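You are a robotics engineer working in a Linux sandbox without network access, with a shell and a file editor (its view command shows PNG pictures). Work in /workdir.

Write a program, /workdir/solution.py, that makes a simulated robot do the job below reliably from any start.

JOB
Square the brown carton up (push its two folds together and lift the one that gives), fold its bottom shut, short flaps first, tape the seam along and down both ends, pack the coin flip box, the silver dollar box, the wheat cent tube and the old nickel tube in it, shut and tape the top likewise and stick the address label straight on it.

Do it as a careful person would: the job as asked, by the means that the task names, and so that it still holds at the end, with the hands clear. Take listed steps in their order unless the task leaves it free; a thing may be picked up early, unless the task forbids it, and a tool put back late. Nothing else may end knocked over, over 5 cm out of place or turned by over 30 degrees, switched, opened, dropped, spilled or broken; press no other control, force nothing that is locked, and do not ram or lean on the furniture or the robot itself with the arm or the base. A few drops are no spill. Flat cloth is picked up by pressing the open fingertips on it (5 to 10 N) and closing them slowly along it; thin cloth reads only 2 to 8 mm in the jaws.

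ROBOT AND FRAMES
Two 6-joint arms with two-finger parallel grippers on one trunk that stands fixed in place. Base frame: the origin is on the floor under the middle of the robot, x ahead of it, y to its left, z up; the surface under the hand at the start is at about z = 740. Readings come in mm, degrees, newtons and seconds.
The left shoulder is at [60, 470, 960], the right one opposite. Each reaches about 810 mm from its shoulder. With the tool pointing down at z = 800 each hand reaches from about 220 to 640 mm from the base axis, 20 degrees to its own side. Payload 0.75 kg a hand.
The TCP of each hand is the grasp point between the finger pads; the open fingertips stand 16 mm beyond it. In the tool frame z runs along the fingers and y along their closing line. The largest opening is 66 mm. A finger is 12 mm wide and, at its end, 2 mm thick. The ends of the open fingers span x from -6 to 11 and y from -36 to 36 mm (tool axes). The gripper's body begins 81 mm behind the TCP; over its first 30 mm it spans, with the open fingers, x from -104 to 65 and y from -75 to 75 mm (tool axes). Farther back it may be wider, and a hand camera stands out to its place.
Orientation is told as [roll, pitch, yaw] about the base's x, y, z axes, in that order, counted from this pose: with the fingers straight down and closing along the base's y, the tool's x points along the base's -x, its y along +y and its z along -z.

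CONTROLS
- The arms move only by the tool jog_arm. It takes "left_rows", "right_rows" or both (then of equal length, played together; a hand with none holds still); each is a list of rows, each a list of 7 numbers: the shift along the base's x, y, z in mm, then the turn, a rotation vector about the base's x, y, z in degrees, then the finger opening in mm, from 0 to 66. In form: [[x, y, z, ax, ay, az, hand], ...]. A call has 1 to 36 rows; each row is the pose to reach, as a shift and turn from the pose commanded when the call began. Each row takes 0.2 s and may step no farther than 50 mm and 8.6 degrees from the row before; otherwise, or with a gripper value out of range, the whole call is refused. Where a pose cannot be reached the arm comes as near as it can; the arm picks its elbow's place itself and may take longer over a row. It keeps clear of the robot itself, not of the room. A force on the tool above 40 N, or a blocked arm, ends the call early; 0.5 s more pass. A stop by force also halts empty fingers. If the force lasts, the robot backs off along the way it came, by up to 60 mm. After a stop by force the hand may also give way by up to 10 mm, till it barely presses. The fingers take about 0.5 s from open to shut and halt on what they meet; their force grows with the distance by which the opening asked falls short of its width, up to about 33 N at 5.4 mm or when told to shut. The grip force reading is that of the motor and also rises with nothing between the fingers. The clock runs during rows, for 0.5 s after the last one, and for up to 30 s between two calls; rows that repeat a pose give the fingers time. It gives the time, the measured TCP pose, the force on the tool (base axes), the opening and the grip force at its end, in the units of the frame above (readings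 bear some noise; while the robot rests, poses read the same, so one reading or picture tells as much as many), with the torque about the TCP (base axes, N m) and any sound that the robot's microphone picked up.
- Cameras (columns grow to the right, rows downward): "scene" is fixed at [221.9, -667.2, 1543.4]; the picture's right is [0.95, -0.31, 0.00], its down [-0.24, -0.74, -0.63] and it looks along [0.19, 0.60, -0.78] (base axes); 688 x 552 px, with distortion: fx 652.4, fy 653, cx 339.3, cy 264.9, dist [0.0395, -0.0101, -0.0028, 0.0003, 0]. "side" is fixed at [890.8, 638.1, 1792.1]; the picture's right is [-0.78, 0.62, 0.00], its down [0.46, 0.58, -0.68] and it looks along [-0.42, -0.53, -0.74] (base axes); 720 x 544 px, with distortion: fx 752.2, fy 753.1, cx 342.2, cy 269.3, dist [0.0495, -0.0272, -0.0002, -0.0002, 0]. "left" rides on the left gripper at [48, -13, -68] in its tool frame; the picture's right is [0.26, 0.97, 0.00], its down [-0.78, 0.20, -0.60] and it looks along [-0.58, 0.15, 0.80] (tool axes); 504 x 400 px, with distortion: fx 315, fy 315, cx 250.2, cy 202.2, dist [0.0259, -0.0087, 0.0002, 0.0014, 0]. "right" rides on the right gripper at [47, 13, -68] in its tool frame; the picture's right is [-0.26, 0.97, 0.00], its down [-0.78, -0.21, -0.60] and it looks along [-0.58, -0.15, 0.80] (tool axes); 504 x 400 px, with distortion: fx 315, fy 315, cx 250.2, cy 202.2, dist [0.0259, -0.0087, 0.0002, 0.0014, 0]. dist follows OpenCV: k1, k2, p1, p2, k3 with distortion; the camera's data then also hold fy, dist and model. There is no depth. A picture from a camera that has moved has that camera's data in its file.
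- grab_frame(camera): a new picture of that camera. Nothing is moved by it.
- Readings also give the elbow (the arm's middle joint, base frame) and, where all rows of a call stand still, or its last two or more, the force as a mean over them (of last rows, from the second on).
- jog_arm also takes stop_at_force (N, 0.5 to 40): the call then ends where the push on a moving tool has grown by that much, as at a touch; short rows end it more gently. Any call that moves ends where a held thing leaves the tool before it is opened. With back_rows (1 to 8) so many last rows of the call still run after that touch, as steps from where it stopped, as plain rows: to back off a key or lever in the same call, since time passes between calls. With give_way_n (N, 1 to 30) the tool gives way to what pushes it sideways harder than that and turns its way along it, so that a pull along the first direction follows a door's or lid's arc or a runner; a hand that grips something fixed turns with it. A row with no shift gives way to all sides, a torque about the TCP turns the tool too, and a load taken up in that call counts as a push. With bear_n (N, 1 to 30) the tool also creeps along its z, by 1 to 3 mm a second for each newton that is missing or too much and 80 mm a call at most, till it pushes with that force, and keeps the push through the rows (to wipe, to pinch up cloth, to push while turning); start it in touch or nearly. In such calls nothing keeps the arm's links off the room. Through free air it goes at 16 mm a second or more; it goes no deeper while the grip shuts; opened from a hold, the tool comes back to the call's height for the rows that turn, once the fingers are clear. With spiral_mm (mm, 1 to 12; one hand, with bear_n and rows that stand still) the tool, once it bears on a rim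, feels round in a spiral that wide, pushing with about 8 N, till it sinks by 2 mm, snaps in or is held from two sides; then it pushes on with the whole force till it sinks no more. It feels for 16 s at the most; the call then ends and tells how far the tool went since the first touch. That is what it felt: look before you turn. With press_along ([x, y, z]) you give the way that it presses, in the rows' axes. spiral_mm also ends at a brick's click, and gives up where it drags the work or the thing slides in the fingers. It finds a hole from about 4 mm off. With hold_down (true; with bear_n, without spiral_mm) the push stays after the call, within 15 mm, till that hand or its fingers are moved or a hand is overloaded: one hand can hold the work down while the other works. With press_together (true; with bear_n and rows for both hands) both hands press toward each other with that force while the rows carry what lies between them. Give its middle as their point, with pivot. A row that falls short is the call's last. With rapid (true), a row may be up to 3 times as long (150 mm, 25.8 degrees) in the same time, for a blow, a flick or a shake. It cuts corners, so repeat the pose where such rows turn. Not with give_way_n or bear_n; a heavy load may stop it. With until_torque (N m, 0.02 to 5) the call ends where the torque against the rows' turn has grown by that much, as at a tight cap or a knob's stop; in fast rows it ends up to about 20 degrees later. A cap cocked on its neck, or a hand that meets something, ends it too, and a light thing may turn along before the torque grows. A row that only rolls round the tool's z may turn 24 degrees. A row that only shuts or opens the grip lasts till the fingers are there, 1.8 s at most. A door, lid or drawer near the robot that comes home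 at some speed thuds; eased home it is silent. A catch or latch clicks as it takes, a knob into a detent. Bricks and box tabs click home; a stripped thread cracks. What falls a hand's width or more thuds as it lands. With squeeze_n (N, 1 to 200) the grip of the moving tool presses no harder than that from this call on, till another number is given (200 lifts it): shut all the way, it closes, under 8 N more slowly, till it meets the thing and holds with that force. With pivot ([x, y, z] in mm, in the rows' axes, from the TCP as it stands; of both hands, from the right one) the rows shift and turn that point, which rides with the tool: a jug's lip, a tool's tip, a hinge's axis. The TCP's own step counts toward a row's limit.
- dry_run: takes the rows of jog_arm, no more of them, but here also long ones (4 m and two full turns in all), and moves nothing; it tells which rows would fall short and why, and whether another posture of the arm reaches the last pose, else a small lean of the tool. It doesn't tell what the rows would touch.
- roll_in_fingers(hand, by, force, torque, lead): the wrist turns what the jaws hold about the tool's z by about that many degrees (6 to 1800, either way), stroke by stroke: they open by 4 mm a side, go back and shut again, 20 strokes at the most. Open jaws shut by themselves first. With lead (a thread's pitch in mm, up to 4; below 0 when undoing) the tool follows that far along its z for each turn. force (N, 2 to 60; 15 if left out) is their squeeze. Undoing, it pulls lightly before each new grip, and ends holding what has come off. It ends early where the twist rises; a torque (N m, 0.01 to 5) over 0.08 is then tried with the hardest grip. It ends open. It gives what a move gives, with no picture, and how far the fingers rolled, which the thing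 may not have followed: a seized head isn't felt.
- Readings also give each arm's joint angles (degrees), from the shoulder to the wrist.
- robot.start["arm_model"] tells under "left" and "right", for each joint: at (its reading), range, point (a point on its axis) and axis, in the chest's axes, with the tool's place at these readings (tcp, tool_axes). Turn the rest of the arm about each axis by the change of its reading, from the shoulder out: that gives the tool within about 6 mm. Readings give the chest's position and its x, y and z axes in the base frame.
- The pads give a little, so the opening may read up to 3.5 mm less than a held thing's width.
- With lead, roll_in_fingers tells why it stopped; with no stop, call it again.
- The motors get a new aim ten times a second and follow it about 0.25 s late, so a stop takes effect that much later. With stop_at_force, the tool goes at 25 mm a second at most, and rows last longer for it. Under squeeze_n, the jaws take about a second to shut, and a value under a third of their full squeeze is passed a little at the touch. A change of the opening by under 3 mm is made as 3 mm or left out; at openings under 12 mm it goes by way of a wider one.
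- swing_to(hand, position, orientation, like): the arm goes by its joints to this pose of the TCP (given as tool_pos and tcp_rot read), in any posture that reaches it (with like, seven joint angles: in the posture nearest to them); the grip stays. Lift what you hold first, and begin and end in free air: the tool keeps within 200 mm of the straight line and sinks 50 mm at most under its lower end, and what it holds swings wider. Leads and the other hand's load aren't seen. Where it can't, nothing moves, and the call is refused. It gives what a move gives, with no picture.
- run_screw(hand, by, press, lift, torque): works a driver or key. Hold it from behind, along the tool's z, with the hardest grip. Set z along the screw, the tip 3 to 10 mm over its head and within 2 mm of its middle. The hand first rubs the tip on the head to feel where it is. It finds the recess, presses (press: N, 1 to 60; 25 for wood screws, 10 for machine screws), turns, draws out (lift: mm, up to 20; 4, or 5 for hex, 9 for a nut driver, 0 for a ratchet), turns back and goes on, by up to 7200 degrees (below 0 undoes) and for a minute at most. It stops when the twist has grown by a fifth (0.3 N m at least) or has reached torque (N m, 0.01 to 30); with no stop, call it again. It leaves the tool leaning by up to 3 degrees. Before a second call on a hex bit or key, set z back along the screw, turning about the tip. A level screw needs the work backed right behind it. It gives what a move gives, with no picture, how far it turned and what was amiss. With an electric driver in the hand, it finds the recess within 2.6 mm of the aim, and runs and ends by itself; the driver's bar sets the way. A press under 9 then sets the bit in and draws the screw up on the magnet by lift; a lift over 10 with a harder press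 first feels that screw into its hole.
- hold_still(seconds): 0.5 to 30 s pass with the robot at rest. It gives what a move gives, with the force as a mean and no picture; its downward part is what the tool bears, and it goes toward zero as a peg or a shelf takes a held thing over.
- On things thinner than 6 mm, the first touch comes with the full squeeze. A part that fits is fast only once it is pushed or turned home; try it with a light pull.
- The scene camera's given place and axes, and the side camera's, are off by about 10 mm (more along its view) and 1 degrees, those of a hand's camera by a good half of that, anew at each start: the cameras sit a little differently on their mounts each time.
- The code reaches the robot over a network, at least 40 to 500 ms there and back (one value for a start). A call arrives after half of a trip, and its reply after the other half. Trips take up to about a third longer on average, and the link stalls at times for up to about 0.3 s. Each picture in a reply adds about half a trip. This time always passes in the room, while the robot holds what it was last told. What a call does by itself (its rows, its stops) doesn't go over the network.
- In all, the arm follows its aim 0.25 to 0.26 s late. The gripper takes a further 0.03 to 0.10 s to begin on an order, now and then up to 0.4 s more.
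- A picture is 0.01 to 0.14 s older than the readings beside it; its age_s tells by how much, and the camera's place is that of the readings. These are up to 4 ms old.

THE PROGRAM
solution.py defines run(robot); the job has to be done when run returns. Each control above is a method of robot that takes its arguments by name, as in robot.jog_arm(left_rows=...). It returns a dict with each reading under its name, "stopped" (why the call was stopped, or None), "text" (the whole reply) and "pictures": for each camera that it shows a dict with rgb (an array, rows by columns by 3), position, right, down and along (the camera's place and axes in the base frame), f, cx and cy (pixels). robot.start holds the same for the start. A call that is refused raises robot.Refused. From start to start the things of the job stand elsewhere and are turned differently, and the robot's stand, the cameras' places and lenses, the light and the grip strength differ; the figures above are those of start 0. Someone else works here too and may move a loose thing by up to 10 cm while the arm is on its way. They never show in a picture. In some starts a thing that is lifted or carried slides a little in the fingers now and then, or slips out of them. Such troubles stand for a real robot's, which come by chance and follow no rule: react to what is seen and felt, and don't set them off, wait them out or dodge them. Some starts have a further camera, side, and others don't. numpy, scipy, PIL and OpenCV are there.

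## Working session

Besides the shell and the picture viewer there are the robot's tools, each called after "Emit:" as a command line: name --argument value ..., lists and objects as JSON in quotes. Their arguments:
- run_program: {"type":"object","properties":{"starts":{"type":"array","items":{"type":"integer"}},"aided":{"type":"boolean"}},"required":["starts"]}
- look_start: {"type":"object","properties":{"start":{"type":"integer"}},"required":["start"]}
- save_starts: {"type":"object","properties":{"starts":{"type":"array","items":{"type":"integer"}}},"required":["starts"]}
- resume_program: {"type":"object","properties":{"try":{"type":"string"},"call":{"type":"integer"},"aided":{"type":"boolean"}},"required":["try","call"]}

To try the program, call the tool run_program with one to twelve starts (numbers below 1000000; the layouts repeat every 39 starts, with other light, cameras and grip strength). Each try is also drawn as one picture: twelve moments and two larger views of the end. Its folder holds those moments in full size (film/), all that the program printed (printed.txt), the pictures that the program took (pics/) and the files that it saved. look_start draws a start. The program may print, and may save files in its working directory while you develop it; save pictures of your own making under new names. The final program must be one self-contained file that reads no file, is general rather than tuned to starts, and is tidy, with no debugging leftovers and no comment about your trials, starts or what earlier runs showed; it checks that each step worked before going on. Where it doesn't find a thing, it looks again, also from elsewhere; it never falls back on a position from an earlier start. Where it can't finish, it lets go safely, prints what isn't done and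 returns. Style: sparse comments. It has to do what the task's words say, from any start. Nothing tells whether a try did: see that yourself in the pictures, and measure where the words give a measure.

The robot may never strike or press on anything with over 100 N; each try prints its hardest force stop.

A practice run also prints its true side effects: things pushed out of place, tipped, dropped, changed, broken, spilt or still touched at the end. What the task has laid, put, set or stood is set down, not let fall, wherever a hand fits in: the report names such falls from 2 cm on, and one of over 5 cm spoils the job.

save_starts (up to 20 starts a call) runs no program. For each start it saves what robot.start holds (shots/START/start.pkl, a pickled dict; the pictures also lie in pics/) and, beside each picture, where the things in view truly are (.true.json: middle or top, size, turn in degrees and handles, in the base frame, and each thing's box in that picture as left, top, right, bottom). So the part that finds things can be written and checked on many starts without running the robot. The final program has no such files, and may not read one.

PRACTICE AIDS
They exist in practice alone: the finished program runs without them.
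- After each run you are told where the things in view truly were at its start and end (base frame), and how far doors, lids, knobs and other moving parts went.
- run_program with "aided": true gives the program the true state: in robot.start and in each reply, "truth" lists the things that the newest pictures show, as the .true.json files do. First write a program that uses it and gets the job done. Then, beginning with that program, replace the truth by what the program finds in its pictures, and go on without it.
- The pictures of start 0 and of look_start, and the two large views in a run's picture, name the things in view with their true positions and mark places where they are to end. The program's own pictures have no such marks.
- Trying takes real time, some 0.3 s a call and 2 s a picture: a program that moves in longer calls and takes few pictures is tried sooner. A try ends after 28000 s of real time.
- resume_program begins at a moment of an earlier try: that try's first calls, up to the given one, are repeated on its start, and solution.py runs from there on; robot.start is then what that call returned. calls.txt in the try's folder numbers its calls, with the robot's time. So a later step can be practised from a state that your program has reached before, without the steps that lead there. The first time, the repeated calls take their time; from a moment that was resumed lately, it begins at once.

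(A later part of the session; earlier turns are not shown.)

```bash
cd /workdir && ls && wc -l src/*.py && grep -n "def packing" -A45 src/e_plan.py
```

```text
dev
out.txt
pics
runs
shots
solution.py
src
start0
tools
v
   475 src/a_base.py
   202 src/b_see.py
   272 src/c_fit.py
   316 src/d_ways.py
   248 src/e_plan.py
   312 src/f_job.py
   592 src/g_job.py
  2417 total
233:    def packing(self):
234-        """For each good in turn: its place along the carton and what it lies on.
235-
236-        The boxes come first, unless the tubes leave no room for passing them from hand to hand."""
237-        flip, dollar, wheat, nickel = GOODS
238-        ease, kept = self.fetching(flip)[1], self.things.pop(flip)
239-        roomy = ease > 0.45 and self.fetching(dollar)[1] > 0.45
240-        self.things[flip] = kept
241-        if roomy:
242-            return (flip, 43, None), (dollar, -43, None), (wheat, -43, dollar), (nickel, 43, flip)
243-        return (nickel, -48, None), (wheat, 48, None), (flip, 0, None), (dollar, 0, flip)
244-
245-
246-FOOTPRINTS = {'gun': ((9, 0, (128, 24, 45)), (128, 24, (110, 72, 58)), (128, 24, (72, 110, 58)), (210, -15, (74, 62, 56))),
247-              'feeder': ((14, 0, (142, 120, 76)),), 'board': ((0, 0, (220, 170, 8)),),
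248-              'carton': ((0, 0, (370, 246, 14)),)}
```

```bash
cd /workdir && cat src/f_job.py
```

```text
# ---------------------------------------------------------------- finding things

SURVEY = {
    'left': ((-43, -27, 137, -70, 31, 95), (-20, 28, 82, -64, 74, 41), (-2, 30, 80, -59, 74, 63),
             (-4, 18, 71, -65, 62, -85), (-7, -21, 107, -46, 89, -43), (-58, 17, 93, 68, 52, -57),
             (-61, -3, 121, 37, 72, -8), (-58, 5, 89, 50, 60, 118), (-55, 7, 92, 45, 29, 127)),
    'right': ((47, 20, 85, -39, 86, 30), (61, 18, 78, -37, 96, 37), (0, 20, 66, 35, 87, 52),
              (-14, -15, 105, 0, 100, 0), (27, 14, 90, -29, 25, -85), (-3, 28, 81, 67, 90, -40),
              (-28, -6, 120, 25, 100, -33), (3, -33, 142, 61, 46, -101))}

# A thing's shape, the lowest and highest x, y and azimuth to try, the steps between, the least match, and its size
# (for the gun: 1 as it should lie, -1 overturned).
Sought = namedtuple('Sought', 'shape low high step least size', defaults=[()])
SOUGHT = {'table edge': Sought(lying(TABLE_EDGE), (100, 0, -8), (400, 0, 8), (4, 1, .5), 15),
          'leaflet': Sought(lying(LEAFLET), (480, -520, -40), (860, 150, 40), (12, 16, 4), 20),
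          'carton': Sought(lying(FLAT), (280, -460, -140), (660, 60, -40), (10, 10, 4), 7),
          'gun': Sought(lying(GUN, 769), (180, -820, -70), (660, -250, 100), (14, 14, 10), 15, [1]),
          'feeder': Sought(lying(FEEDER), (400, -120, -70), (780, 420, 70), (10, 10, 10), 15),
          'board': Sought(lying(BOARD), (230, -80, 0), (600, 460, 172), (14, 14, 8), 10)}
FALLEN = {name: [Sought(lying(part), (180, -330, 0, 745), (640, 500, 340, 745), (12, 12, 20, 4), 14, size)
                 for size, part in faces(*GOODS[name])] for name in GOODS}
SOUGHT.update({name: ways[0]._replace(low=(180, -180, 0, 745), high=(640, 500, 160, 745)) for name, ways in FALLEN.items()})
FALLEN['gun'] = [SOUGHT['gun']._replace(shape=shape, low=(180, -820, -180), high=(720, -100, 170), size=[face])
                 for shape, face in ((lying(GUN, 769), 1), (lying(overturned_gun(), 765), -1))]


class Finder(Planner):
    def __init__(self, robot):
        super().__init__(robot)
        self.fixed_cameras = [name for name in robot.start['pictures'] if name not in ('left', 'right')]
        self.fixes, self.woods = {}, {}
        self.fallen = set()
        self.sleeve = self.box = None
        self.quarters = 0  # turns that the carton has made since its bottom was taped

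    def picture(self, name):
        return self.corrected(View(name, self.call('grab_frame', camera=name)['pictures'][name], self))

    def corrected(self, view):
        view.eye, view.axes = view.placed(self.fixes.get(view.name, np.zeros(12)))
        view.wood = self.woods.get(view.name, view.wood)
        return view

    def pictures(self, *arms):
        return [self.picture(name) for name in [arm.name for arm in arms] + self.fixed_cameras]

    def survey(self):
        """Shows the table to the cameras from many sides, calibrates arms and cameras by it and finds the things."""
        self.things['unseen'] = [block(vec(600, 0, TABLE), 0, (800, 1800, 100))]
        self.put('leaflet', vec(560, -200, 0))
        self.things['leaflet'] = [b._replace(half=b.half + 240 * Y) for b in self.things['leaflet']]
        for arm in self.arms:
            self.swing(arm, arm.goal + vec(0, -2, 1, 0, 0, 0))
        self.park()
        views = self.pictures(*self.arms)
        for arm in self.arms:
            for posture in SURVEY[arm.name]:
                self.travel(arm, vec(*posture), rest=2)
                views.append(self.picture(arm.name))
            views += self.pictures()
            self.park(arm)
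        tracks = feature_tracks(views)
        self.calibrate(views, tracks)
        tops = []
        for name, height in (('feeder', 815), ('coin flip box', 788), ('silver dollar box', 774)):
            found = self.seek(name, views)
            tops += [level(found.pose, height)] * int(found.match > SOUGHT[name].least)
        self.calibrate(views, tracks, tops)
        for arm in self.arms:
            arm.offset = self.fixes[arm.name][:6]
            arm.goal = arm.goal + arm.offset
        missing = [name for name in SOUGHT if not self.recognise(name, views)]
        for name in missing:
            self.locate(name, near=False)
        del self.things['unseen']

    def calibrate(self, views, tracks, tops=()):
        self.fixes = calibrate(views, tracks, tops)
        if 'left' not in self.fixes or 'right' not in self.fixes:
            raise Failed('a hand camera could not be calibrated')
        table = lattice(range(350, 600, 10), range(-600, 300, 10), [TABLE])
        for name in {view.name for view in views}:
            own = [self.corrected(view) for view in views if view.name == name]
            self.woods[name] = np.median(np.vstack([v.rgb[v.pixels(table)][v.clear[v.pixels(table)] > 0] for v in own]), 0)
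        for view in views:
            self.corrected(view).cache = {key: view.cache[key] for key in view.cache if not isinstance(key, tuple)}

    def seek(self, name, views, reach=None):
        found = []
        for shape, low, high, step, _, size in FALLEN[name] if name in self.fallen else [SOUGHT[name]]:
            low, high, step = np.array([low, high, step], float)
            grids = [(low, high, step)]
            if reach:
                last = self.places[name][:len(step)]
                low[:2], high[:2] = last[:2] - reach, last[:2] + reach
                grids.append((last - step, last + step, step / 3))
            best = max((search(views, shape, lattice(*map(np.arange, low, high + step / 2, step)), 0.6 * step)
                        for low, high, step in grids), key=lambda f: f.score)
            found.append(best._replace(pose=np.r_[best.pose, size]))
        return max(found, key=lambda f: f.match)

    def recognise(self, name, views, reach=None):
        found = self.seek(name, views, reach)
        if found.match < SOUGHT[name].least or name in GOODS and not shows(views, name, top_of(found.pose)):
            return False
        self.put(name, found.pose)
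        return True

    def view_from(self, arm, target, turn=0, distance=380, dip=52):
        """A picture of a point by a hand's camera, from the side of its own shoulder or turned from there."""
        facing = azimuth_of(target - arm.shoulder) + turn

        def way(choice):
            return looking(arm, target, distance + choice[2], facing + choice[0], choice[1])

        def parts(choice):
            yield self.ease(arm, [way(choice)], ignore=(), fingers=True, held=arm.held)
            yield self.room(arm, arm.solve(*way(choice)[:2])[None], arm.width)[0] / 30 if slack(arm.solve(*way(choice)[:2])) > 0 else -1

        choice, ease = cheapest(lattice(range(-40, 41, 10), dip + vec(-17, -7, 3, 13), (0, 60, 120)), parts,
                                lambda c: abs(c[0]) / 100 + abs(c[1] - dip) / 100 + c[2] / 400)
        if ease <= 0:
            return []
        if abs(arm.solve(*way(choice)[:2]) - arm.goal).max() > 12 or not arm.idle:
            arm.width = arm.width if len(arm.held) else OPEN
            self.travel(arm, way(choice), rest=2)
        arm.idle = True
        return [self.picture(arm.name)]

    def looks(self, target, arms, distance=380, right_turn=0):
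        """Views of a point, more and from further sides each time that they are asked for."""
        views = []
        for turns, farther in (((-22, 22), 0), ((50, -50), 100), ((0, 75), 200)):
            for arm in arms:
                for turn in turns[len(arms) - 1:]:
                    views += self.view_from(arm, target, turn * arm.side + right_turn * (arm is self.right),
                                            distance + farther + 150 * (arm is not arms[-1]))
            views += self.pictures()
            yield views

    def locate(self, name, near=True):
        sought = SOUGHT[name]
        target = level(self.places[name] if near else np.mean([sought.low, sought.high], 0), TABLE + 20)
        arm = self.left if target[1] > 0 else self.right
        for i, views in enumerate(self.looks(target, [arm], 420)):
            if self.recognise(name, views, 130 if near and i == 0 else None):
                return self.places[name]
        raise Failed(f'the {name} is not to be seen')

    def still_there(self, name, *arms):
        """Looks from where the hands are, and tells whether a thing lies where it was seen last."""
        before = self.places[name]
        if self.recognise(name, self.pictures(*arms), 130):
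            off = self.places[name][:3] - before[:3]
            if norm(off[:2]) < 12 and abs(wrap(off[2], 90 if name in GOODS else 360)) < 8:
                return True
        self.put(name, before)
        self.locate(name)
        return False

    def see_carton(self, stands=False):
        """Finds the carton as it lies, flat or opened, and tells instead whether it stands, if that may be."""
        middle = level(self.sleeve, TABLE + 75)
        self.things['carton'] = [block(level(middle, TABLE), self.sleeve[2], (330, 250, 160))]
        if stands:
            self.things['carton'].append(block(level(self.place, TABLE), 0, (330, 330, 250)))
        for i, views in enumerate(self.looks(middle, self.arms, 430)):
            shifts = np.arange(-50 - 50 * i, 51 + 50 * i, 10)
            found = search(views, sleeve, self.sleeve * (1, 1, 1, 0) + lattice(
                shifts, shifts, range(-12 - 8 * i, 13 + 8 * i, 4), range(2, 125, 6)), (6, 6, 2.5, 4))
            upright = stands and fit_box(views, upright_flaps(self.place, UPSIDE_DOWN), 140, False)
            if upright and upright.match > max(found.match, LEAST_MATCH):
                self.note_box(upright.pose, UPSIDE_DOWN)
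                return
            if found.pose[3] < 6 and self.recognise('carton', views):
                return self.note_flat()
            if found.match > LEAST_MATCH:
                x, y, azimuth, shear = self.sleeve = found.pose
                centre = vec(x, y, TABLE) + 75 * cos(shear) * heading(azimuth)
                self.places['carton'] = np.r_[(vec(x, y, 0) + 75 * heading(azimuth))[:2], azimuth]
                self.things['carton'] = [block(centre, azimuth, (224 + 150 * abs(cos(shear)), 246, 4 + 150 * sin(shear)))]
                return
        raise Failed('the carton is not to be seen')

    def note_flat(self):
        pose = self.places['carton']
        self.sleeve = np.r_[(level(pose) - 75 * heading(pose[2]))[:2], pose[2], 0]

    def note_box(self, pose, height):
        self.box = Box(pose, height)
        self.things['carton'] = [self.box.block]

    def see_gun(self):
        """How the gun sits in the right hand, as the left hand on the seam sees it."""
        found = search([self.picture('left')], held_gun(*self.right.pose), lattice(range(-35, 26, 5), range(10, 76, 2)), (3, 1.2))
        say('  gun in hand', found.pose, found.match)
        return found

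    def see_box(self, expected, arms=None, taped=False):
        """The standing carton, sought round the place where it should be and with the flaps that it should have."""
        self.things['carton'] = [expected.block]
        for i, views in enumerate(self.looks(expected.at(0, 0, -10), arms or self.arms, right_turn=62 * taped)):
            for reach in (40, 130)[i > 0:]:
                found = fit_box(views, expected, reach, taped)
                if found.match > LEAST_MATCH + 3 * (reach == 40) - i:
                    self.note_box(found.pose, expected.height)
                    return views
        raise Failed('the carton is not to be seen')

    def see_roll(self):
        """Finds the carton with its bottom taped, on whichever side it rests."""
        middle = level(self.box.rim, TABLE + 100)
        self.things['carton'] = [block(level(middle, TABLE), self.box.azimuth, (250, 250, 175))]
        grid = self.box.pose[:3] + lattice(range(-130, 131, 10), range(-130, 131, 10), range(-40, 41, 5))
        for views in self.looks(middle, self.arms, 420):
            found = [search(views, rolled(quarters), grid, (6, 6, 3), keep=2) for quarters in range(4)]
            second, best = np.argsort([f.score for f in found])[-2:]
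            if found[best].match > 11 and found[best].score > 1.4 * found[second].score:
                self.quarters, box = best, upright_flaps(found[best].pose, UPRIGHT)
                if best == 2:
                    return self.note_box(fit_box(views, box, 10, False).pose, UPRIGHT)
                return self.note_box(shut(box).pose, UPSIDE_DOWN)
        raise Failed('the carton is not to be seen')

    def check_box(self, *arms, taped=False):
        """Raises if the cameras, from where they are, see the carton elsewhere than before."""
        found = fit_box(self.pictures(*arms), self.box, 120, taped)
        say('  check box', found.pose, found.match)
        if found.match > LEAST_MATCH and norm((found.pose - self.box.pose)[:3] * (1, 1, 2)) > 12:
            self.note_box(found.pose, self.box.height)
            raise Failed('the carton has been moved')

    def tape_shares(self):
        """Looks at the shut carton, and tells how much of the right end, the seam and the left end is taped."""
        views = self.see_box(shut(self.box), taped=True)
        box, shares = self.box, []
        for points, normal, arm in (([box.at(-112, 0, -d) for d in (12, 17, 22, 27)], -box.along, self.right),
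                                    ([box.at(a, 0, 2) for a in range(-100, 101, 10)], Z, None),
                                    ([box.at(112, 0, -d) for d in (12, 17, 22, 27)], box.along, self.left)):
            tint = tape_tint(views, box, np.array(points), normal)
            if arm and np.isnan(tint).any():
                turn = np.clip(wrap(azimuth_of(-normal) - azimuth_of(points[0] - arm.shoulder)), -70, 70)
                tint = tape_tint(views + self.view_from(arm, points[0], turn, 270, 40), box, np.array(points), normal)
            say('  tape', (100 * tint).round())
            shares.append(np.mean(~(tint < 0.09)))
        return shares

    def seen_inside(self, name):
        """Whether the right hand, from above the open carton, sees a good's colour in it."""
        views = self.view_from(self.right, self.box.at(0, 0, -90), dip=80)
        for view in views:
            view.wood = 0.6 * view.wood
        return shows(views, name, self.box.rim + lattice(range(-66, 67, 3), range(-99, 100, 3), [0]) @ about(2, self.box.azimuth - 90).T)

    def label_on_feeder(self):
        """One clear view of the bare feeder settles it, since the lifted label may cover the feeder in others."""
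        pose = self.places['feeder']
        spots = level(pose, TABLE + 75) + lattice(range(-14, 51, 4), range(-30, 31, 4), [0]) @ about(2, pose[2]).T
        white = np.array([view.colour('white', 1)[view.pixels(spots)] for view in self.pictures(self.left)])
        say('  label on feeder', (white > 25).mean(1).round(2), (white < -10).mean(1).round(2))
        return (white > 25).mean(1).max() > 0.3 > (white < -10).mean(1).max()

    def see_label(self):
        """Where the label lies on the carton (along, across and turn), or None unless it lies flat."""
        views, box = self.see_box(self.box, taped=True), self.box
        found = search(views, lying(LABEL, box.height + 3), np.r_[box.pose[:3]] + lattice(
            range(-70, 71, 7), range(-70, 71, 7), range(-40, 41, 8)), (4, 4, 4))
        off = level(found.pose - box.pose[:3])
        say('  label', off @ box.along, off @ box.across, found.pose[2] - box.azimuth, found.match)
        return vec(off @ box.along, off @ box.across, found.pose[2] - box.azimuth) if found.match > 35 else None


LEAST_MATCH = 13


def top_of(pose):
    """Points all over the top of a good."""
    x, y, z = pose[4:]
    return level(pose, pose[3]) + lattice(np.arange(-x / 2, x / 2, 3), np.arange(-y / 2, y / 2, 3), [z]) @ about(2, pose[2]).T


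def shows(views, name, points):
    """Whether a good's own colour is seen at some of these points."""
    say('  shows', name, [np.sum(view.colour(GOODS[name][0], 1)[view.pixels(points)] > 25) for view in views]) if len(views) == 1 else 0
    return any(np.sum(view.colour(GOODS[name][0], 1)[view.pixels(points)] > 25) >= 6 for view in views)


def fit_box(views, expected, reach, taped):
    shape, loose = standing(expected.height, taped), vec(1, 1, 1, 1, *[not taped] * 4)
    shifts = np.arange(-reach, reach + 1, 10)
    shears = (-10, 0, 10) if expected.height > UPRIGHT and not taped else [0]
    grid = expected.pose + lattice(shifts, shifts, shifts / 2, shears, *[[0]] * 4)
    pose = search(views, shape, grid, vec(6, 6, 3, 3, 4, 4, 4, 4) * loose, keep=2).pose
    for i in () if taped else range(4, 8):
        angles = np.arange(-12, 160 if i < 6 else 100, 3)
        scan = np.tile(pose, (len(angles), 1))
        scan[:, i] = angles
        surprise = np.minimum(1, ((angles - expected.pose[i]) / 25) ** 2)
        pose = scan[(scores(views, shape, scan, 2) - 600 * surprise).argmax()]
    return search(views, shape, pose[None], vec(2, 2, 1, 1.5, 2, 2, 2, 2) * loose, keep=1)


def tape_tint(views, box, points, normal):
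    """How much the carton's colour at points of the seam differs from that beside them; nan where unseen."""
    tint = np.full(len(points), np.nan)
    for view in views:
        rows, columns = view.pixels(points[:, None] + vec(-14, -8, 8, 14, -44, -38, 38, 44)[:, None] * box.across)
        colour = np.log(cv2.GaussianBlur(view.rgb, (0, 0), 0.8)[rows, columns] + 10.0)
        seen = view.clear[rows, columns].all(1) & (unit(view.eye - points) @ normal > 0.3)
        change = np.median(colour[:, :4], 1) - np.median(colour[:, 4:], 1)
        tint = np.fmax(tint, np.where(seen & (change[:, 0] > -0.3), norm(change), np.nan))
    return tint
```

```bash
cd /workdir && cat src/g_job.py
```

```text
# ---------------------------------------------------------------- the job

class Job(Finder):
    def __init__(self, robot):
        super().__init__(robot)
        self.place = self.gun_home = None
        self.taken = {}  # for each arm: what it holds, the way to put that back, and its weight
        self.twist = 0  # of the label in the fingers
        self.doubts = []

    def approach(self, arm, way):
        """Goes through free air to a pose, and has its opening on arrival."""
        self.travel(arm, way)
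        self.move(arm, way._replace(push=NONE))

    def lift(self, *arms, by=80):
        self.move_both({arm: [shifted(arm.way, by * Z, push=NONE)] for arm in arms})

    def back_off(self, *arms):
        """Takes the hands off whatever they touch, and brings the commands back in step with the arms."""
        for arm in arms or self.arms:
            if arm.idle:
                continue
            with suppress(Failed):
                if not len(arm.held):
                    self.grip(arm, max(arm.width, min(OPEN, arm.opening + 14)), squeeze_n=200)
            for away in (60 * Z - 30 * arm.way.R[:, 2], 50 * Z, -40 * arm.way.R[:, 2]):
                with suppress(Failed):
                    self.move(arm, shifted(arm.way, away, push=NONE))
                    break
            with suppress(Failed):
                self.swing(arm, arm.goal)
            arm.idle = not len(arm.held)
        for arm in arms or self.arms:
            with suppress(Failed):
                if arm.idle and not len(arm.held):
                    self.park(arm)
                    self.grip(arm, OPEN)
                    arm.idle = True

    def attempt(self, step, *arguments, tries=3, arms=(), then=None):
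        """Tries a step until it comes off; after a failure the arms back off, and then something else may be done."""
        for count in range(1, tries + 1):
            try:
                if count > 1 and then:
                    then()
                return step(*arguments)
            except Failed as trouble:
                say('  TROUBLE', step.__name__, trouble)
                if count == tries:
                    raise
                self.back_off(*arms)

    def hold(self, arm, name, way, balls, weight):
        arm.held, arm.grasped = balls, arm.opening
        self.taken[arm] = name, way, weight
        self.things.pop(name, None)

    def set_down(self, arm, pose=None, way=None):
        """Sets what a hand holds down with a pose, or where it was taken from."""
        name, back, weight = self.taken[arm]
        if name == 'gun':
            return self.lay_gun()
        way = way or back
        self.travel(arm, shifted(way, 90 * Z))
        self.move(arm, shifted(way, 22 * Z, width=0, push=weight), rest=0)
        self.move(arm, shifted(way, Z, width=0), step=8, rest=2)
        arm.held = NOTHING
        if name in self.places:
            self.put(name, self.places[name] if pose is None else pose)
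        self.grip(arm, way.width)
        self.lift(arm, by=95)

    def let_go(self):
        self.back_off()
        for arm in self.arms:
            with suppress(Failed):
                if len(arm.held):
                    self.set_down(arm)
                self.park(arm)

    def pinch(self, arm, ways, least=1.2, most=6):
        self.approach(arm, ways[0])
        if ways[1:-1]:
            self.move(arm, *ways[1:-1])
        self.settle(arm)
        self.move(arm, ways[-1], step=15)
        if not least < self.grip(arm, 0) < most:
            self.move(arm, *ways[::-1])
            raise Failed('the flap is not between the fingers')

    # ------------------------------------------------------------ squaring

    def slide_sheet(self):
        """Draws the flat carton under the right fingertips to where both hands reach its folds."""
        for _ in range(4):
            pose = self.places['carton']
            shift = level(self.squaring_place(pose, self.place)[0] - pose)
            if not shift.any():
                return
            point = level(pose, TABLE + 12) + 50 * heading(pose[2])
            ways = dragging_ways(point, shift, azimuth_of(point - self.right.shoulder), 8)
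            self.approach(self.right, ways[0])
            if self.sleeve[3]:
                self.move(self.right, *ways[1:], step=12)
                self.sleeve[:2] += shift[:2]
                self.see_carton()
                continue
            if self.still_there('carton', self.right):
                self.move(self.right, *ways[1:], step=12)
                self.locate('carton')
            self.note_flat()

    def beside_folds(self, lean, up, press=0):
        pose = self.places['carton']
        return {arm: [touch(level(pose, TABLE + up) + out * heading(pose[2]), R, 0, -press * Z, leading_tip(R))]
                for arm, out, R in ((self.left, -195, leaning(*lean)), (self.right, 199, leaning(pose[2] + 180, 20)))}

    def buckle(self, lean, up):
        """Pushes the folds together, the right fingertip so far up; tells where the crease is that the right fold rose about."""
        left, right, pose = self.left, self.right, self.places['carton']
        a = heading(pose[2])
        self.move_both(self.beside_folds(lean, 4), step=8)
        self.move_both(self.beside_folds(lean, 3, 6), rest=2)
        z0 = right.tip[2]
        fold = level(pose, right.tip[2] + up) + 185 * a
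        self.move(right, *[touch(fold + out * a + over * Z, right.way.R, 0, -push * a)
                           for out, over, push in ((12, 2, 0), (4, 0, 0), (-12, 0, 2))], step=5)
        say('  buckle', np.round(vec(*lean) - (pose[2], 0, 0)), up, 'real %.1f' % (right.tip[2] - z0), end=' ')
        crease = right.tip - 150 * a - 5 * Z
        runs = opening_ways(left.way.p + left.way.R @ leading_tip(left.way.R), crease, pose[2], lean)
        self.move_both({arm: run[:6] for arm, run in zip(self.arms, runs)}, step=10)
        say('  opened', right.tip - crease, left.tip - (left.way.p + left.way.R @ leading_tip(left.way.R)))
        if norm(right.pose[0] - right.way.p) < 20:
            return crease
        self.move_both({left: [runs[0][0]._replace(push=-8 * Z)], right: [shifted(runs[1][0], 3 * Z, push=-2 * a)]}, step=12)

    def open_sheet(self):
        """Pushes the two folds together until the right one rises, and lifts that one on."""
        if self.sleeve[3] < 25:
            self.slide_sheet()
        lean = self.squaring(self.places['carton'])[0]
        for arm, ways in self.beside_folds(lean, 90).items():
            self.approach(arm, ways[0])
        if not self.sleeve[3] and not self.still_there('carton', *self.arms):
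            raise Failed('the flat carton has been moved')
        self.move_both(self.beside_folds(lean, 20))
        for up in (4, 3, 5):
            crease = self.buckle(lean, up)
            if crease is not None:
                break
        else:
            raise Failed('neither fold gives')
        azimuth = self.places['carton'][2]
        runs = opening_ways(self.left.tip, crease, azimuth, lean)
        self.move_both({arm: run[6:14] for arm, run in zip(self.arms, runs)}, step=12, rest=5)
        self.move_both({arm: run[14:] for arm, run in zip(self.arms, runs)}, step=12)
        self.sleeve = np.r_[(crease - 110 * heading(azimuth))[:2], azimuth, 90]
        self.see_carton()

    def stand_up(self):
        right, box = self.right, upright_flaps(self.place, UPSIDE_DOWN)
        self.park(self.left)
        reach, carry = standing_ways(self.sleeve, box, self.standing_up(self.sleeve, self.place)[0])
        self.pinch(right, reach)
        self.move(right, *carry[:-1], step=15, turn=4)
        self.move(right, carry[-1], step=8)
        self.grip(right, 40)
        self.lift(right)
        self.see_box(box.sheared(180 - self.sleeve[3]))

    def square_up(self):
        def go_on():
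            if not self.box and self.sleeve[3] < 70:
                self.open_sheet()
                if self.sleeve[3] < 70:
                    raise Failed('the carton does not stay square')
            if not self.box:
                self.stand_up()

        self.place = self.work_place()[0]
        self.note_flat()
        self.attempt(go_on, tries=7, then=lambda: self.see_carton(stands=self.sleeve[3] >= 70))

    # ------------------------------------------------------------ closing

    def carry_box(self, ways, *arguments):
        """Clasps the carton where it stands, and ends those ways at the work place."""
        runs = self.clasping(ways(self.box, *arguments), ways(upright_flaps(self.place, self.box.height), *arguments))
        for arm, run in runs.items():
            self.approach(arm, run[0])
        self.move_both({arm: run[1:2] for arm, run in runs.items()})
        self.move_both({arm: run[2:] for arm, run in runs.items()}, step=9)
        self.move_both({arm: [arm.way._replace(width=OPEN)] for arm in self.arms}, rest=2)

    def shift_box(self):
        """Slides the carton back to the work place, if it stands too far from it."""
        if self.out_of_place():
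            self.carry_box(sliding_ways)
            self.see_box(Box(np.r_[self.place, self.box.pose[3:]], self.box.height))

    def drag_box(self):
        """Draws the taped carton back to the work place under the right fingertips, if it stands far from it."""
        for _ in range(3):
            shift = level(self.place - self.box.pose[:3])
            if norm(shift) < 30:
                return
            point = self.box.at(0, 0, 2) - 25 * unit(shift)
            ways = dragging_ways(point, shift, azimuth_of(point - self.right.shoulder), 14)
            self.approach(self.right, ways[0])
            self.move(self.right, *ways[1:], step=12)
            self.see_box(Box(self.box.pose + np.r_[shift, [0] * 5], self.box.height), taped=True)

    def bent(self, flap, angle):
        """The carton as it should be with one flap at a new angle."""
        pose = self.box.pose.copy()
        pose[4 + ('left', 'right', 'near', 'far').index(flap)] = angle
        return Box(pose, self.box.height)

    def fold_short_flap(self, name):
        """A skewed carton would jam the flap, so the left hand first holds it while the right one sets it square."""
        left, right, box = self.left, self.right, self.box
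        hold = [shifted(way, 10 * Z) for way in near_flap_ways(box)[0]] if name == 'right' and abs(box.shear - 90) > 7 else None
        if hold:
            self.pinch(left, hold)
        self.pinch(right, short_fold_ways(box, getattr(box, name))[0])
        if hold:
            self.box = box = box.sheared(90)
            self.move(right, short_fold_ways(box, box.right)[0][1]._replace(width=0), step=6, turn=3)
            self.move(left, hold[1], hold[1], *hold[::-1])
        self.move(right, *short_fold_ways(box, getattr(box, name))[1], step=12)
        self.see_box(self.bent(name, 70))

    def crease_short_flap(self, name):
        straddle, squeeze, release = crease_ways(self.box, getattr(self.box, name))
        self.approach(self.right, straddle[0])
        self.move(self.right, *straddle[1:], step=15)
        with suppress(Failed):
            self.move(self.right, *squeeze, rest=20, squeeze_n=12)
        self.move(self.right, *release, step=15, squeeze_n=200)
        self.see_box(self.bent(name, 90))

    def out_of_place(self):
        off = self.box.pose[:3] - self.place
        planned = min(self.closing_eases(upright_flaps(self.place, self.box.height)))
        return norm(off * (1, 1, 2)) > 10 and min(self.closing_eases(self.box)) < min(0.3, planned - 0.1)

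    def shut_short_flaps(self):
        for _ in range(7):
            self.shift_box()
            name = 'right' if self.box.right.angle < max(42, self.box.left.angle) else 'left'
            angle = getattr(self.box, name).angle
            if angle > 74:
                return
            (self.fold_short_flap if angle < 42 else self.crease_short_flap)(name)
        if min(self.box.pose[4:6]) < 45:
            raise Failed('the short flaps do not stay down')

    def shut_long_flaps(self):
        """Ends with the left hand holding both long flaps down."""
        self.shift_box()
        left, right, box = self.left, self.right, self.box
        pinch, bend, meet, release, press = near_flap_ways(box)
        self.park(right)
        self.pinch(left, pinch)
        self.move(left, *bend, rest=2)
        self.approach(right, meet[0])
        self.move(right, *meet[1:], rest=2)
        self.move(left, *release)
        self.move(right, *press, rest=2)
        pinch, bend = far_flap_ways(box)
        self.pinch(left, pinch)
        self.move(left, *bend, rest=2)
        self.lift(right, by=100)
        self.grip(right, OPEN)
        self.see_box(shut(box), [right])
        if min(self.box.pose[6:]) < 72:
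            raise Failed('a long flap stands open')

    def hold_seam(self):
        self.shift_box()
        hold = far_flap_ways(self.box)[1][-1]
        self.approach(self.left, shifted(hold, 70 * Z))
        self.move(self.left, shifted(hold, 10 * Z, push=NONE), hold, step=15, rest=2)

    def look_again(self):
        self.see_box(self.box)

    # ------------------------------------------------------------ taping

    def take_gun(self):
        right, face = self.right, self.places['gun'][3]
        carry = CARRIES[face]
        self.approach(right, shifted(self.gun_ways(self.places['gun'], carry)[0], 130 * Z))
        moved = not self.still_there('gun', right)
        if self.gun_home is None or moved and 'gun' not in self.fallen:
            self.gun_home = self.places['gun']
        if moved:
            raise Failed('the tape gun has been moved')
        way, lifting = self.gun_ways(self.places['gun'], carry)
        self.move(right, shifted(way, 50 * Z), way, rest=2)
        self.settle(right)
        if abs(self.grip(right, 0, squeeze_n=11) - 22.5) > 4:
            self.move(right, way, shifted(way, 130 * Z), squeeze_n=200)
            raise Failed('the tape gun is not between the fingers')
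        self.hold(right, 'gun', way, gun_balls(gun_grip(vec(carry.along, carry.dip))) * (1, face, 1, 1), GUN_WEIGHT)
        self.move(right, *lifting[:-1], step=12, rest=2)
        self.grip(right, 0, squeeze_n=carry.squeeze)
        self.move(right, lifting[-1]._replace(push=GUN_WEIGHT), step=15, rest=0)
        self.travel(right, carry.posture)

    def lay_gun(self):
        right, carry = self.right, CARRIES[self.places['gun'][3]]
        way, lifting = self.gun_ways(self.gun_home, carry, carry.turn)
        self.travel(right, carry.posture)
        self.travel(right, lifting[-1])
        self.move(right, *lifting[-2::-1], step=15, rest=2)
        right.held = NOTHING
        self.put('gun', self.gun_home)
        self.move(right, way, way, way, shifted(way, 130 * Z), rest=2, squeeze_n=200)

    def put_gun_back(self):
        """Lays the gun where it belongs, from the hand or from wherever it has fallen."""
        right, home = self.right, self.gun_home
        if 'gun' not in self.things and not len(right.held):
            self.fallen.add('gun')
            self.places['gun'] = np.r_[right.pose[0][:2], home[2:]]
            self.locate('gun')
        for _ in range(3):
            if len(right.held):
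                self.lay_gun()
                self.still_there('gun', right)
            off = self.places['gun'] - home
            if norm(off[:2]) < 25 and abs(wrap(off[2])) < 18 and not off[3]:
                return self.fallen.discard('gun')
            self.fallen.add('gun')
            self.take_gun()
        self.lay_gun()

    def run_tape(self, grip, first_strip):
        """Tells whether the strip was heard to run unbroken from end to end."""
        def roll(ways, feeling=NONE):
            """Later ways are shifted by as much as the roller, at the end of these, is off along the way that it feels."""
            self.move(right, *[shifted(way, shift) for way in ways], step=6, turn=3, rest=3)
            (p, R), roller = right.pose, (ROLLER - grip.p) @ grip.R
            say('  heard', self.heard.count('rip'), self.heard.count('snap'), (p + R @ roller - right.way.p - right.way.R @ roller) @ about(2, box.azimuth), end=' ')
            shift[:] += np.clip((p + R @ roller - right.way.p - right.way.R @ roller) @ feeling, -10, 10) * feeling

        left, right, box, shift = self.left, self.right, self.box, np.zeros(3)
        start, press, climb, first, second, down, cut, away = self.taping(box, grip)
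        self.move(right, *start, rest=2)
        self.heard = ''
        roll(press, box.along)
        roll(climb, Z)
        roll(first)
        if first_strip and self.heard.count('rip') < 3:
            raise Failed('the tape does not take')
        self.move(left, *self.side_hold(box, left.way), step=12, rest=2)
        shift[:2] = 0
        roll(second, box.along)
        roll(down)
        unbroken = 'snap' not in self.heard
        roll(cut)
        self.move(right, *away, step=18)
        return unbroken

    def present_gun(self):
        """Fetches the gun to the right end of the seam, and tells how it sits in the hand."""
        if 'gun' not in self.things or self.places['gun'][3] < 0:
            self.put_gun_back()
        self.take_gun()
        self.approach(self.right, tape_ways(self.box, DIPPED)[0][0])
        found = self.see_gun()
        if found.match < 22 or not (-25 < found.pose[0] < 12 and abs(found.pose[1] - GUN_DIP) < 12):
            raise Failed('the tape gun sits askew in the fingers')
        return gun_grip(found.pose)

    def tape(self, first_strip):
        """Lays a strip over the seam that the left hand holds, and tells whether it ran unbroken."""
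        left, right = self.arms
        grip = self.attempt(self.present_gun, tries=6, arms=[right])
        try:
            unbroken = self.run_tape(grip, first_strip)
        except Failed as trouble:
            say('  TROUBLE', trouble)
            unbroken = False
            self.back_off(right)
        self.move(left, left.way._replace(push=NONE), shifted(left.way, 60 * Z + 20 * self.box.along, width=OPEN, push=NONE))
        left.idle = True
        self.attempt(self.put_gun_back, tries=5, arms=[right])
        return unbroken

    def close(self):
        """Shuts the flaps and tapes them, over again where the tape has gaps."""
        self.attempt(self.shut_short_flaps, tries=4, then=self.look_again)
        held = False
        for _ in range(5):
            self.attempt(self.hold_seam if held else self.shut_long_flaps, tries=4, then=self.look_again)
            unbroken = self.tape(not held)
            shares = self.tape_shares() if held or self.heard.count('rip') >= 3 else (0, 0, 0)
            if (unbroken or held) and min(shares) > 0.7 and shares[1] > 0.9:
                return
            if shares[1] <= 0.5:
                self.see_box(shut(self.box))
            held = min(self.box.pose[6:]) > 72
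        if not held:
            raise Failed('the tape does not hold the flaps')
        self.doubts.append('the tape may have gaps')

    def flip(self):
        if self.quarters == 2:
            return
        if self.quarters == 0:
            self.drag_box()
        self.carry_box(flip_ways, self.quarters)
        self.see_roll()
        if self.quarters != 2:
            raise Failed('the carton has not turned over')

    def turn_over(self):
        self.attempt(self.flip, tries=5, then=self.see_roll)

    # ------------------------------------------------------------ packing

    def take_good(self, arm, name, tilt=None):
        choice = self.grasp(arm, name, self.places[name], tilt)[0]
        self.approach(arm, hovering(good_grasp(self.places[name], *choice)))
        if not self.still_there(name, arm):
            raise Failed(f'the {name} has been moved')
        pose = self.places[name]
        period = 90 if abs(pose[4] - pose[5]) < 3 else 180
        way = good_grasp(pose, choice[0] + wrap(pose[2] - choice[0], period), choice[1])
        self.move(arm, shifted(way, 60 * Z), way, step=15, rest=2)
        self.settle(arm)
        if abs(self.grip(arm, 0) - pose[5] + 1) > 3.5:
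            self.move(arm, way, shifted(way, 60 * Z), hovering(way), rest=2)
            self.still_there(name, arm)
            raise Failed(f'the {name} is not between the fingers')
        middle = level(pose, pose[3] + pose[6] / 2)
        self.hold(arm, name, way, np.array([np.r_[(middle + s * heading(pose[2]) - way.p) @ way.R, pose[5] * 0.6]
                                            for s in (pose[4] - pose[5]) * vec(-.5, 0, .5)]), Z)
        self.move(arm, shifted(way, 90 * Z, width=0, push=Z))

    def hand_over(self, name, tilt):
        """The left hand sets a good down where the right one reaches it."""
        left = self.left
        if not len(left.held):
            self.take_good(left, name, tilt)
        tilt = np.arccos(min(1, -self.taken[left][1].R[2, 2])) / DEG
        pose = self.handover_place(name, tilt)[0]
        self.set_down(left, pose, good_grasp(pose, *self.grasp(left, name, pose, tilt)[0]))
        left.idle = True

    def over_carton(self, way):
        return shifted(way, (TABLE + 225 - way.p[2]) * Z)

    def lower_in(self, name, along, base):
        right, size = self.right, self.places[name][4:]
        way = packing_way(self.box, size, along, base)
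        self.travel(right, self.over_carton(way), rest=1)
        self.check_box()
        self.move(right, self.over_carton(way), shifted(way, 30 * Z))
        self.move(right, way, step=10, rest=2)
        right.held = NOTHING
        self.grip(right, min(OPEN, size[1] + 9))
        self.move(right, self.over_carton(way)._replace(width=None, push=NONE), rest=2)

    def strayed(self, name):
        """Whether a good that has left the hand lies outside the carton."""
        if self.seen_inside(name):
            return False
        self.fallen.add(name)
        try:
            self.locate(name)
        except Failed:
            self.doubts.append(f'the {name} is not to be seen in the carton')
            return False
        if self.gaps(level(self.places[name], TABLE + 20)[None], [n for n in self.things if n != 'carton']) > 0:
            return True
        del self.things[name]
        return False

    def pack_good(self, name, along, base):
        left, right = self.arms
        if name not in self.things and not len(left.held) and not len(right.held) and not self.strayed(name):
            return
        try:
            if not len(right.held):
                tilt = self.fetching(name)[0]
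                if len(left.held) or tilt is not None:
                    right.idle = True
                    self.hand_over(name, tilt)
                self.take_good(right, name)
            self.lower_in(name, along, base)
        except Slipped:
            self.places[name][:2] = (left if right.idle else right).pose[0][:2]
            raise
        if not self.seen_inside(name):
            raise Failed(f'the {name} is not seen in the carton')

    def make_ready(self):
        self.look_again()
        if self.out_of_place():
            for arm in self.arms:
                if len(arm.held):
                    self.set_down(arm)
            self.shift_box()

    def pack(self):
        self.attempt(self.shift_box, then=self.look_again)
        for name, along, under in self.packing():
            self.attempt(self.pack_good, name, along, self.places[under][6] if under else 0, tries=7, then=self.make_ready)
        self.grip(self.right, OPEN)
        self.see_box(self.box)

    # ------------------------------------------------------------ labelling

    def take_label(self):
        left, self.twist = self.left, self.peeling()
        self.approach(left, peeling_ways(self.places['feeder'], self.twist)[0][0])
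        if not self.still_there('feeder', left):
            raise Failed('the label feeder has been moved')
        _, reach, pinch, peel = peeling_ways(self.places['feeder'], self.twist)
        self.move(left, *reach, step=12, rest=2)
        self.move(left, *pinch, rest=3)
        self.move(left, *peel, step=6, rest=3)
        if self.label_on_feeder():
            raise Failed('the label has stayed on the feeder')
        self.hold(left, 'label', reach[-1], np.array([(0, -30, 55, 40)]), NONE)

    def dab(self, alongs, across):
        self.approach(self.right, shifted(dab_ways(self.box, alongs[0], across)[0], 50 * Z))
        for along in alongs:
            ways = dab_ways(self.box, along, across)
            self.move(self.right, *ways, step=15, rest=2)
            self.move(self.right, ways[0], rest=0)
        self.lift(self.right)

    def lay_label(self):
        """The left hand lays the label down, and lets go of it once the right one holds its far end."""
        if not len(self.left.held):
            return
        self.drag_box()
        left, right, box = self.left, self.right, self.box
        ways = labelling_ways(box, self.labelling(box, self.twist)[0], self.twist)
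        self.park(right)
        self.travel(left, ways[0], rest=3)
        self.check_box(right, taped=True)
        self.move(left, *ways[1:5], step=5, rest=2)
        left.held = NOTHING
        dab = dab_ways(box, -38, LABEL_ACROSS)
        self.approach(right, shifted(dab[0], 80 * Z))
        self.move(right, *dab, step=12, rest=2)
        self.move(left, ways[5], rest=2)
        self.move(left, *ways[6:], step=6)
        self.move(right, dab[0])

    def label(self):
        self.park(self.right)
        self.attempt(self.take_label, tries=4, arms=[self.left])
        self.attempt(self.lay_label, then=lambda: self.see_box(self.box, [self.right], taped=True))
        place = vec(0, LABEL_ACROSS, 0)
        for alongs in ((-15, 8, 28, 48), (-48, -24, 0, 24, 48)):
            self.park(self.left)
            self.attempt(self.dab, place[0] + vec(*alongs), place[1])
            self.move_both({arm: [arm.way._replace(width=OPEN)] for arm in self.arms})
            seen = self.see_label()
            if seen is not None and norm(seen[:2] - place[:2]) < 12:
                break
            place = place if seen is None else seen
        if seen is None or abs(seen[2]) > 8:
            raise Failed('the label does not lie flat and straight on the carton')

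    def steps(self):
        return [('finding the things', self.survey), ('squaring the carton up', self.square_up),
                ('shutting and taping the bottom', self.close), ('turning the carton over', self.turn_over),
                ('packing the goods', self.pack), ('shutting and taping the top', self.close),
                ('sticking the label on', self.label), ('clearing the hands', self.park)]


def run(robot):
    job = Job(robot)
    steps = job.steps()
    for i, (_, step) in enumerate(steps):
        try:
            step()
        except Failed as trouble:
            job.let_go()
            print(f'Stopped, as {trouble}. Not done:', ', '.join(words for words, _ in steps[i:]))
            break
    for doubt in job.doubts:
        print(f'Not confirmed: {doubt}')
```

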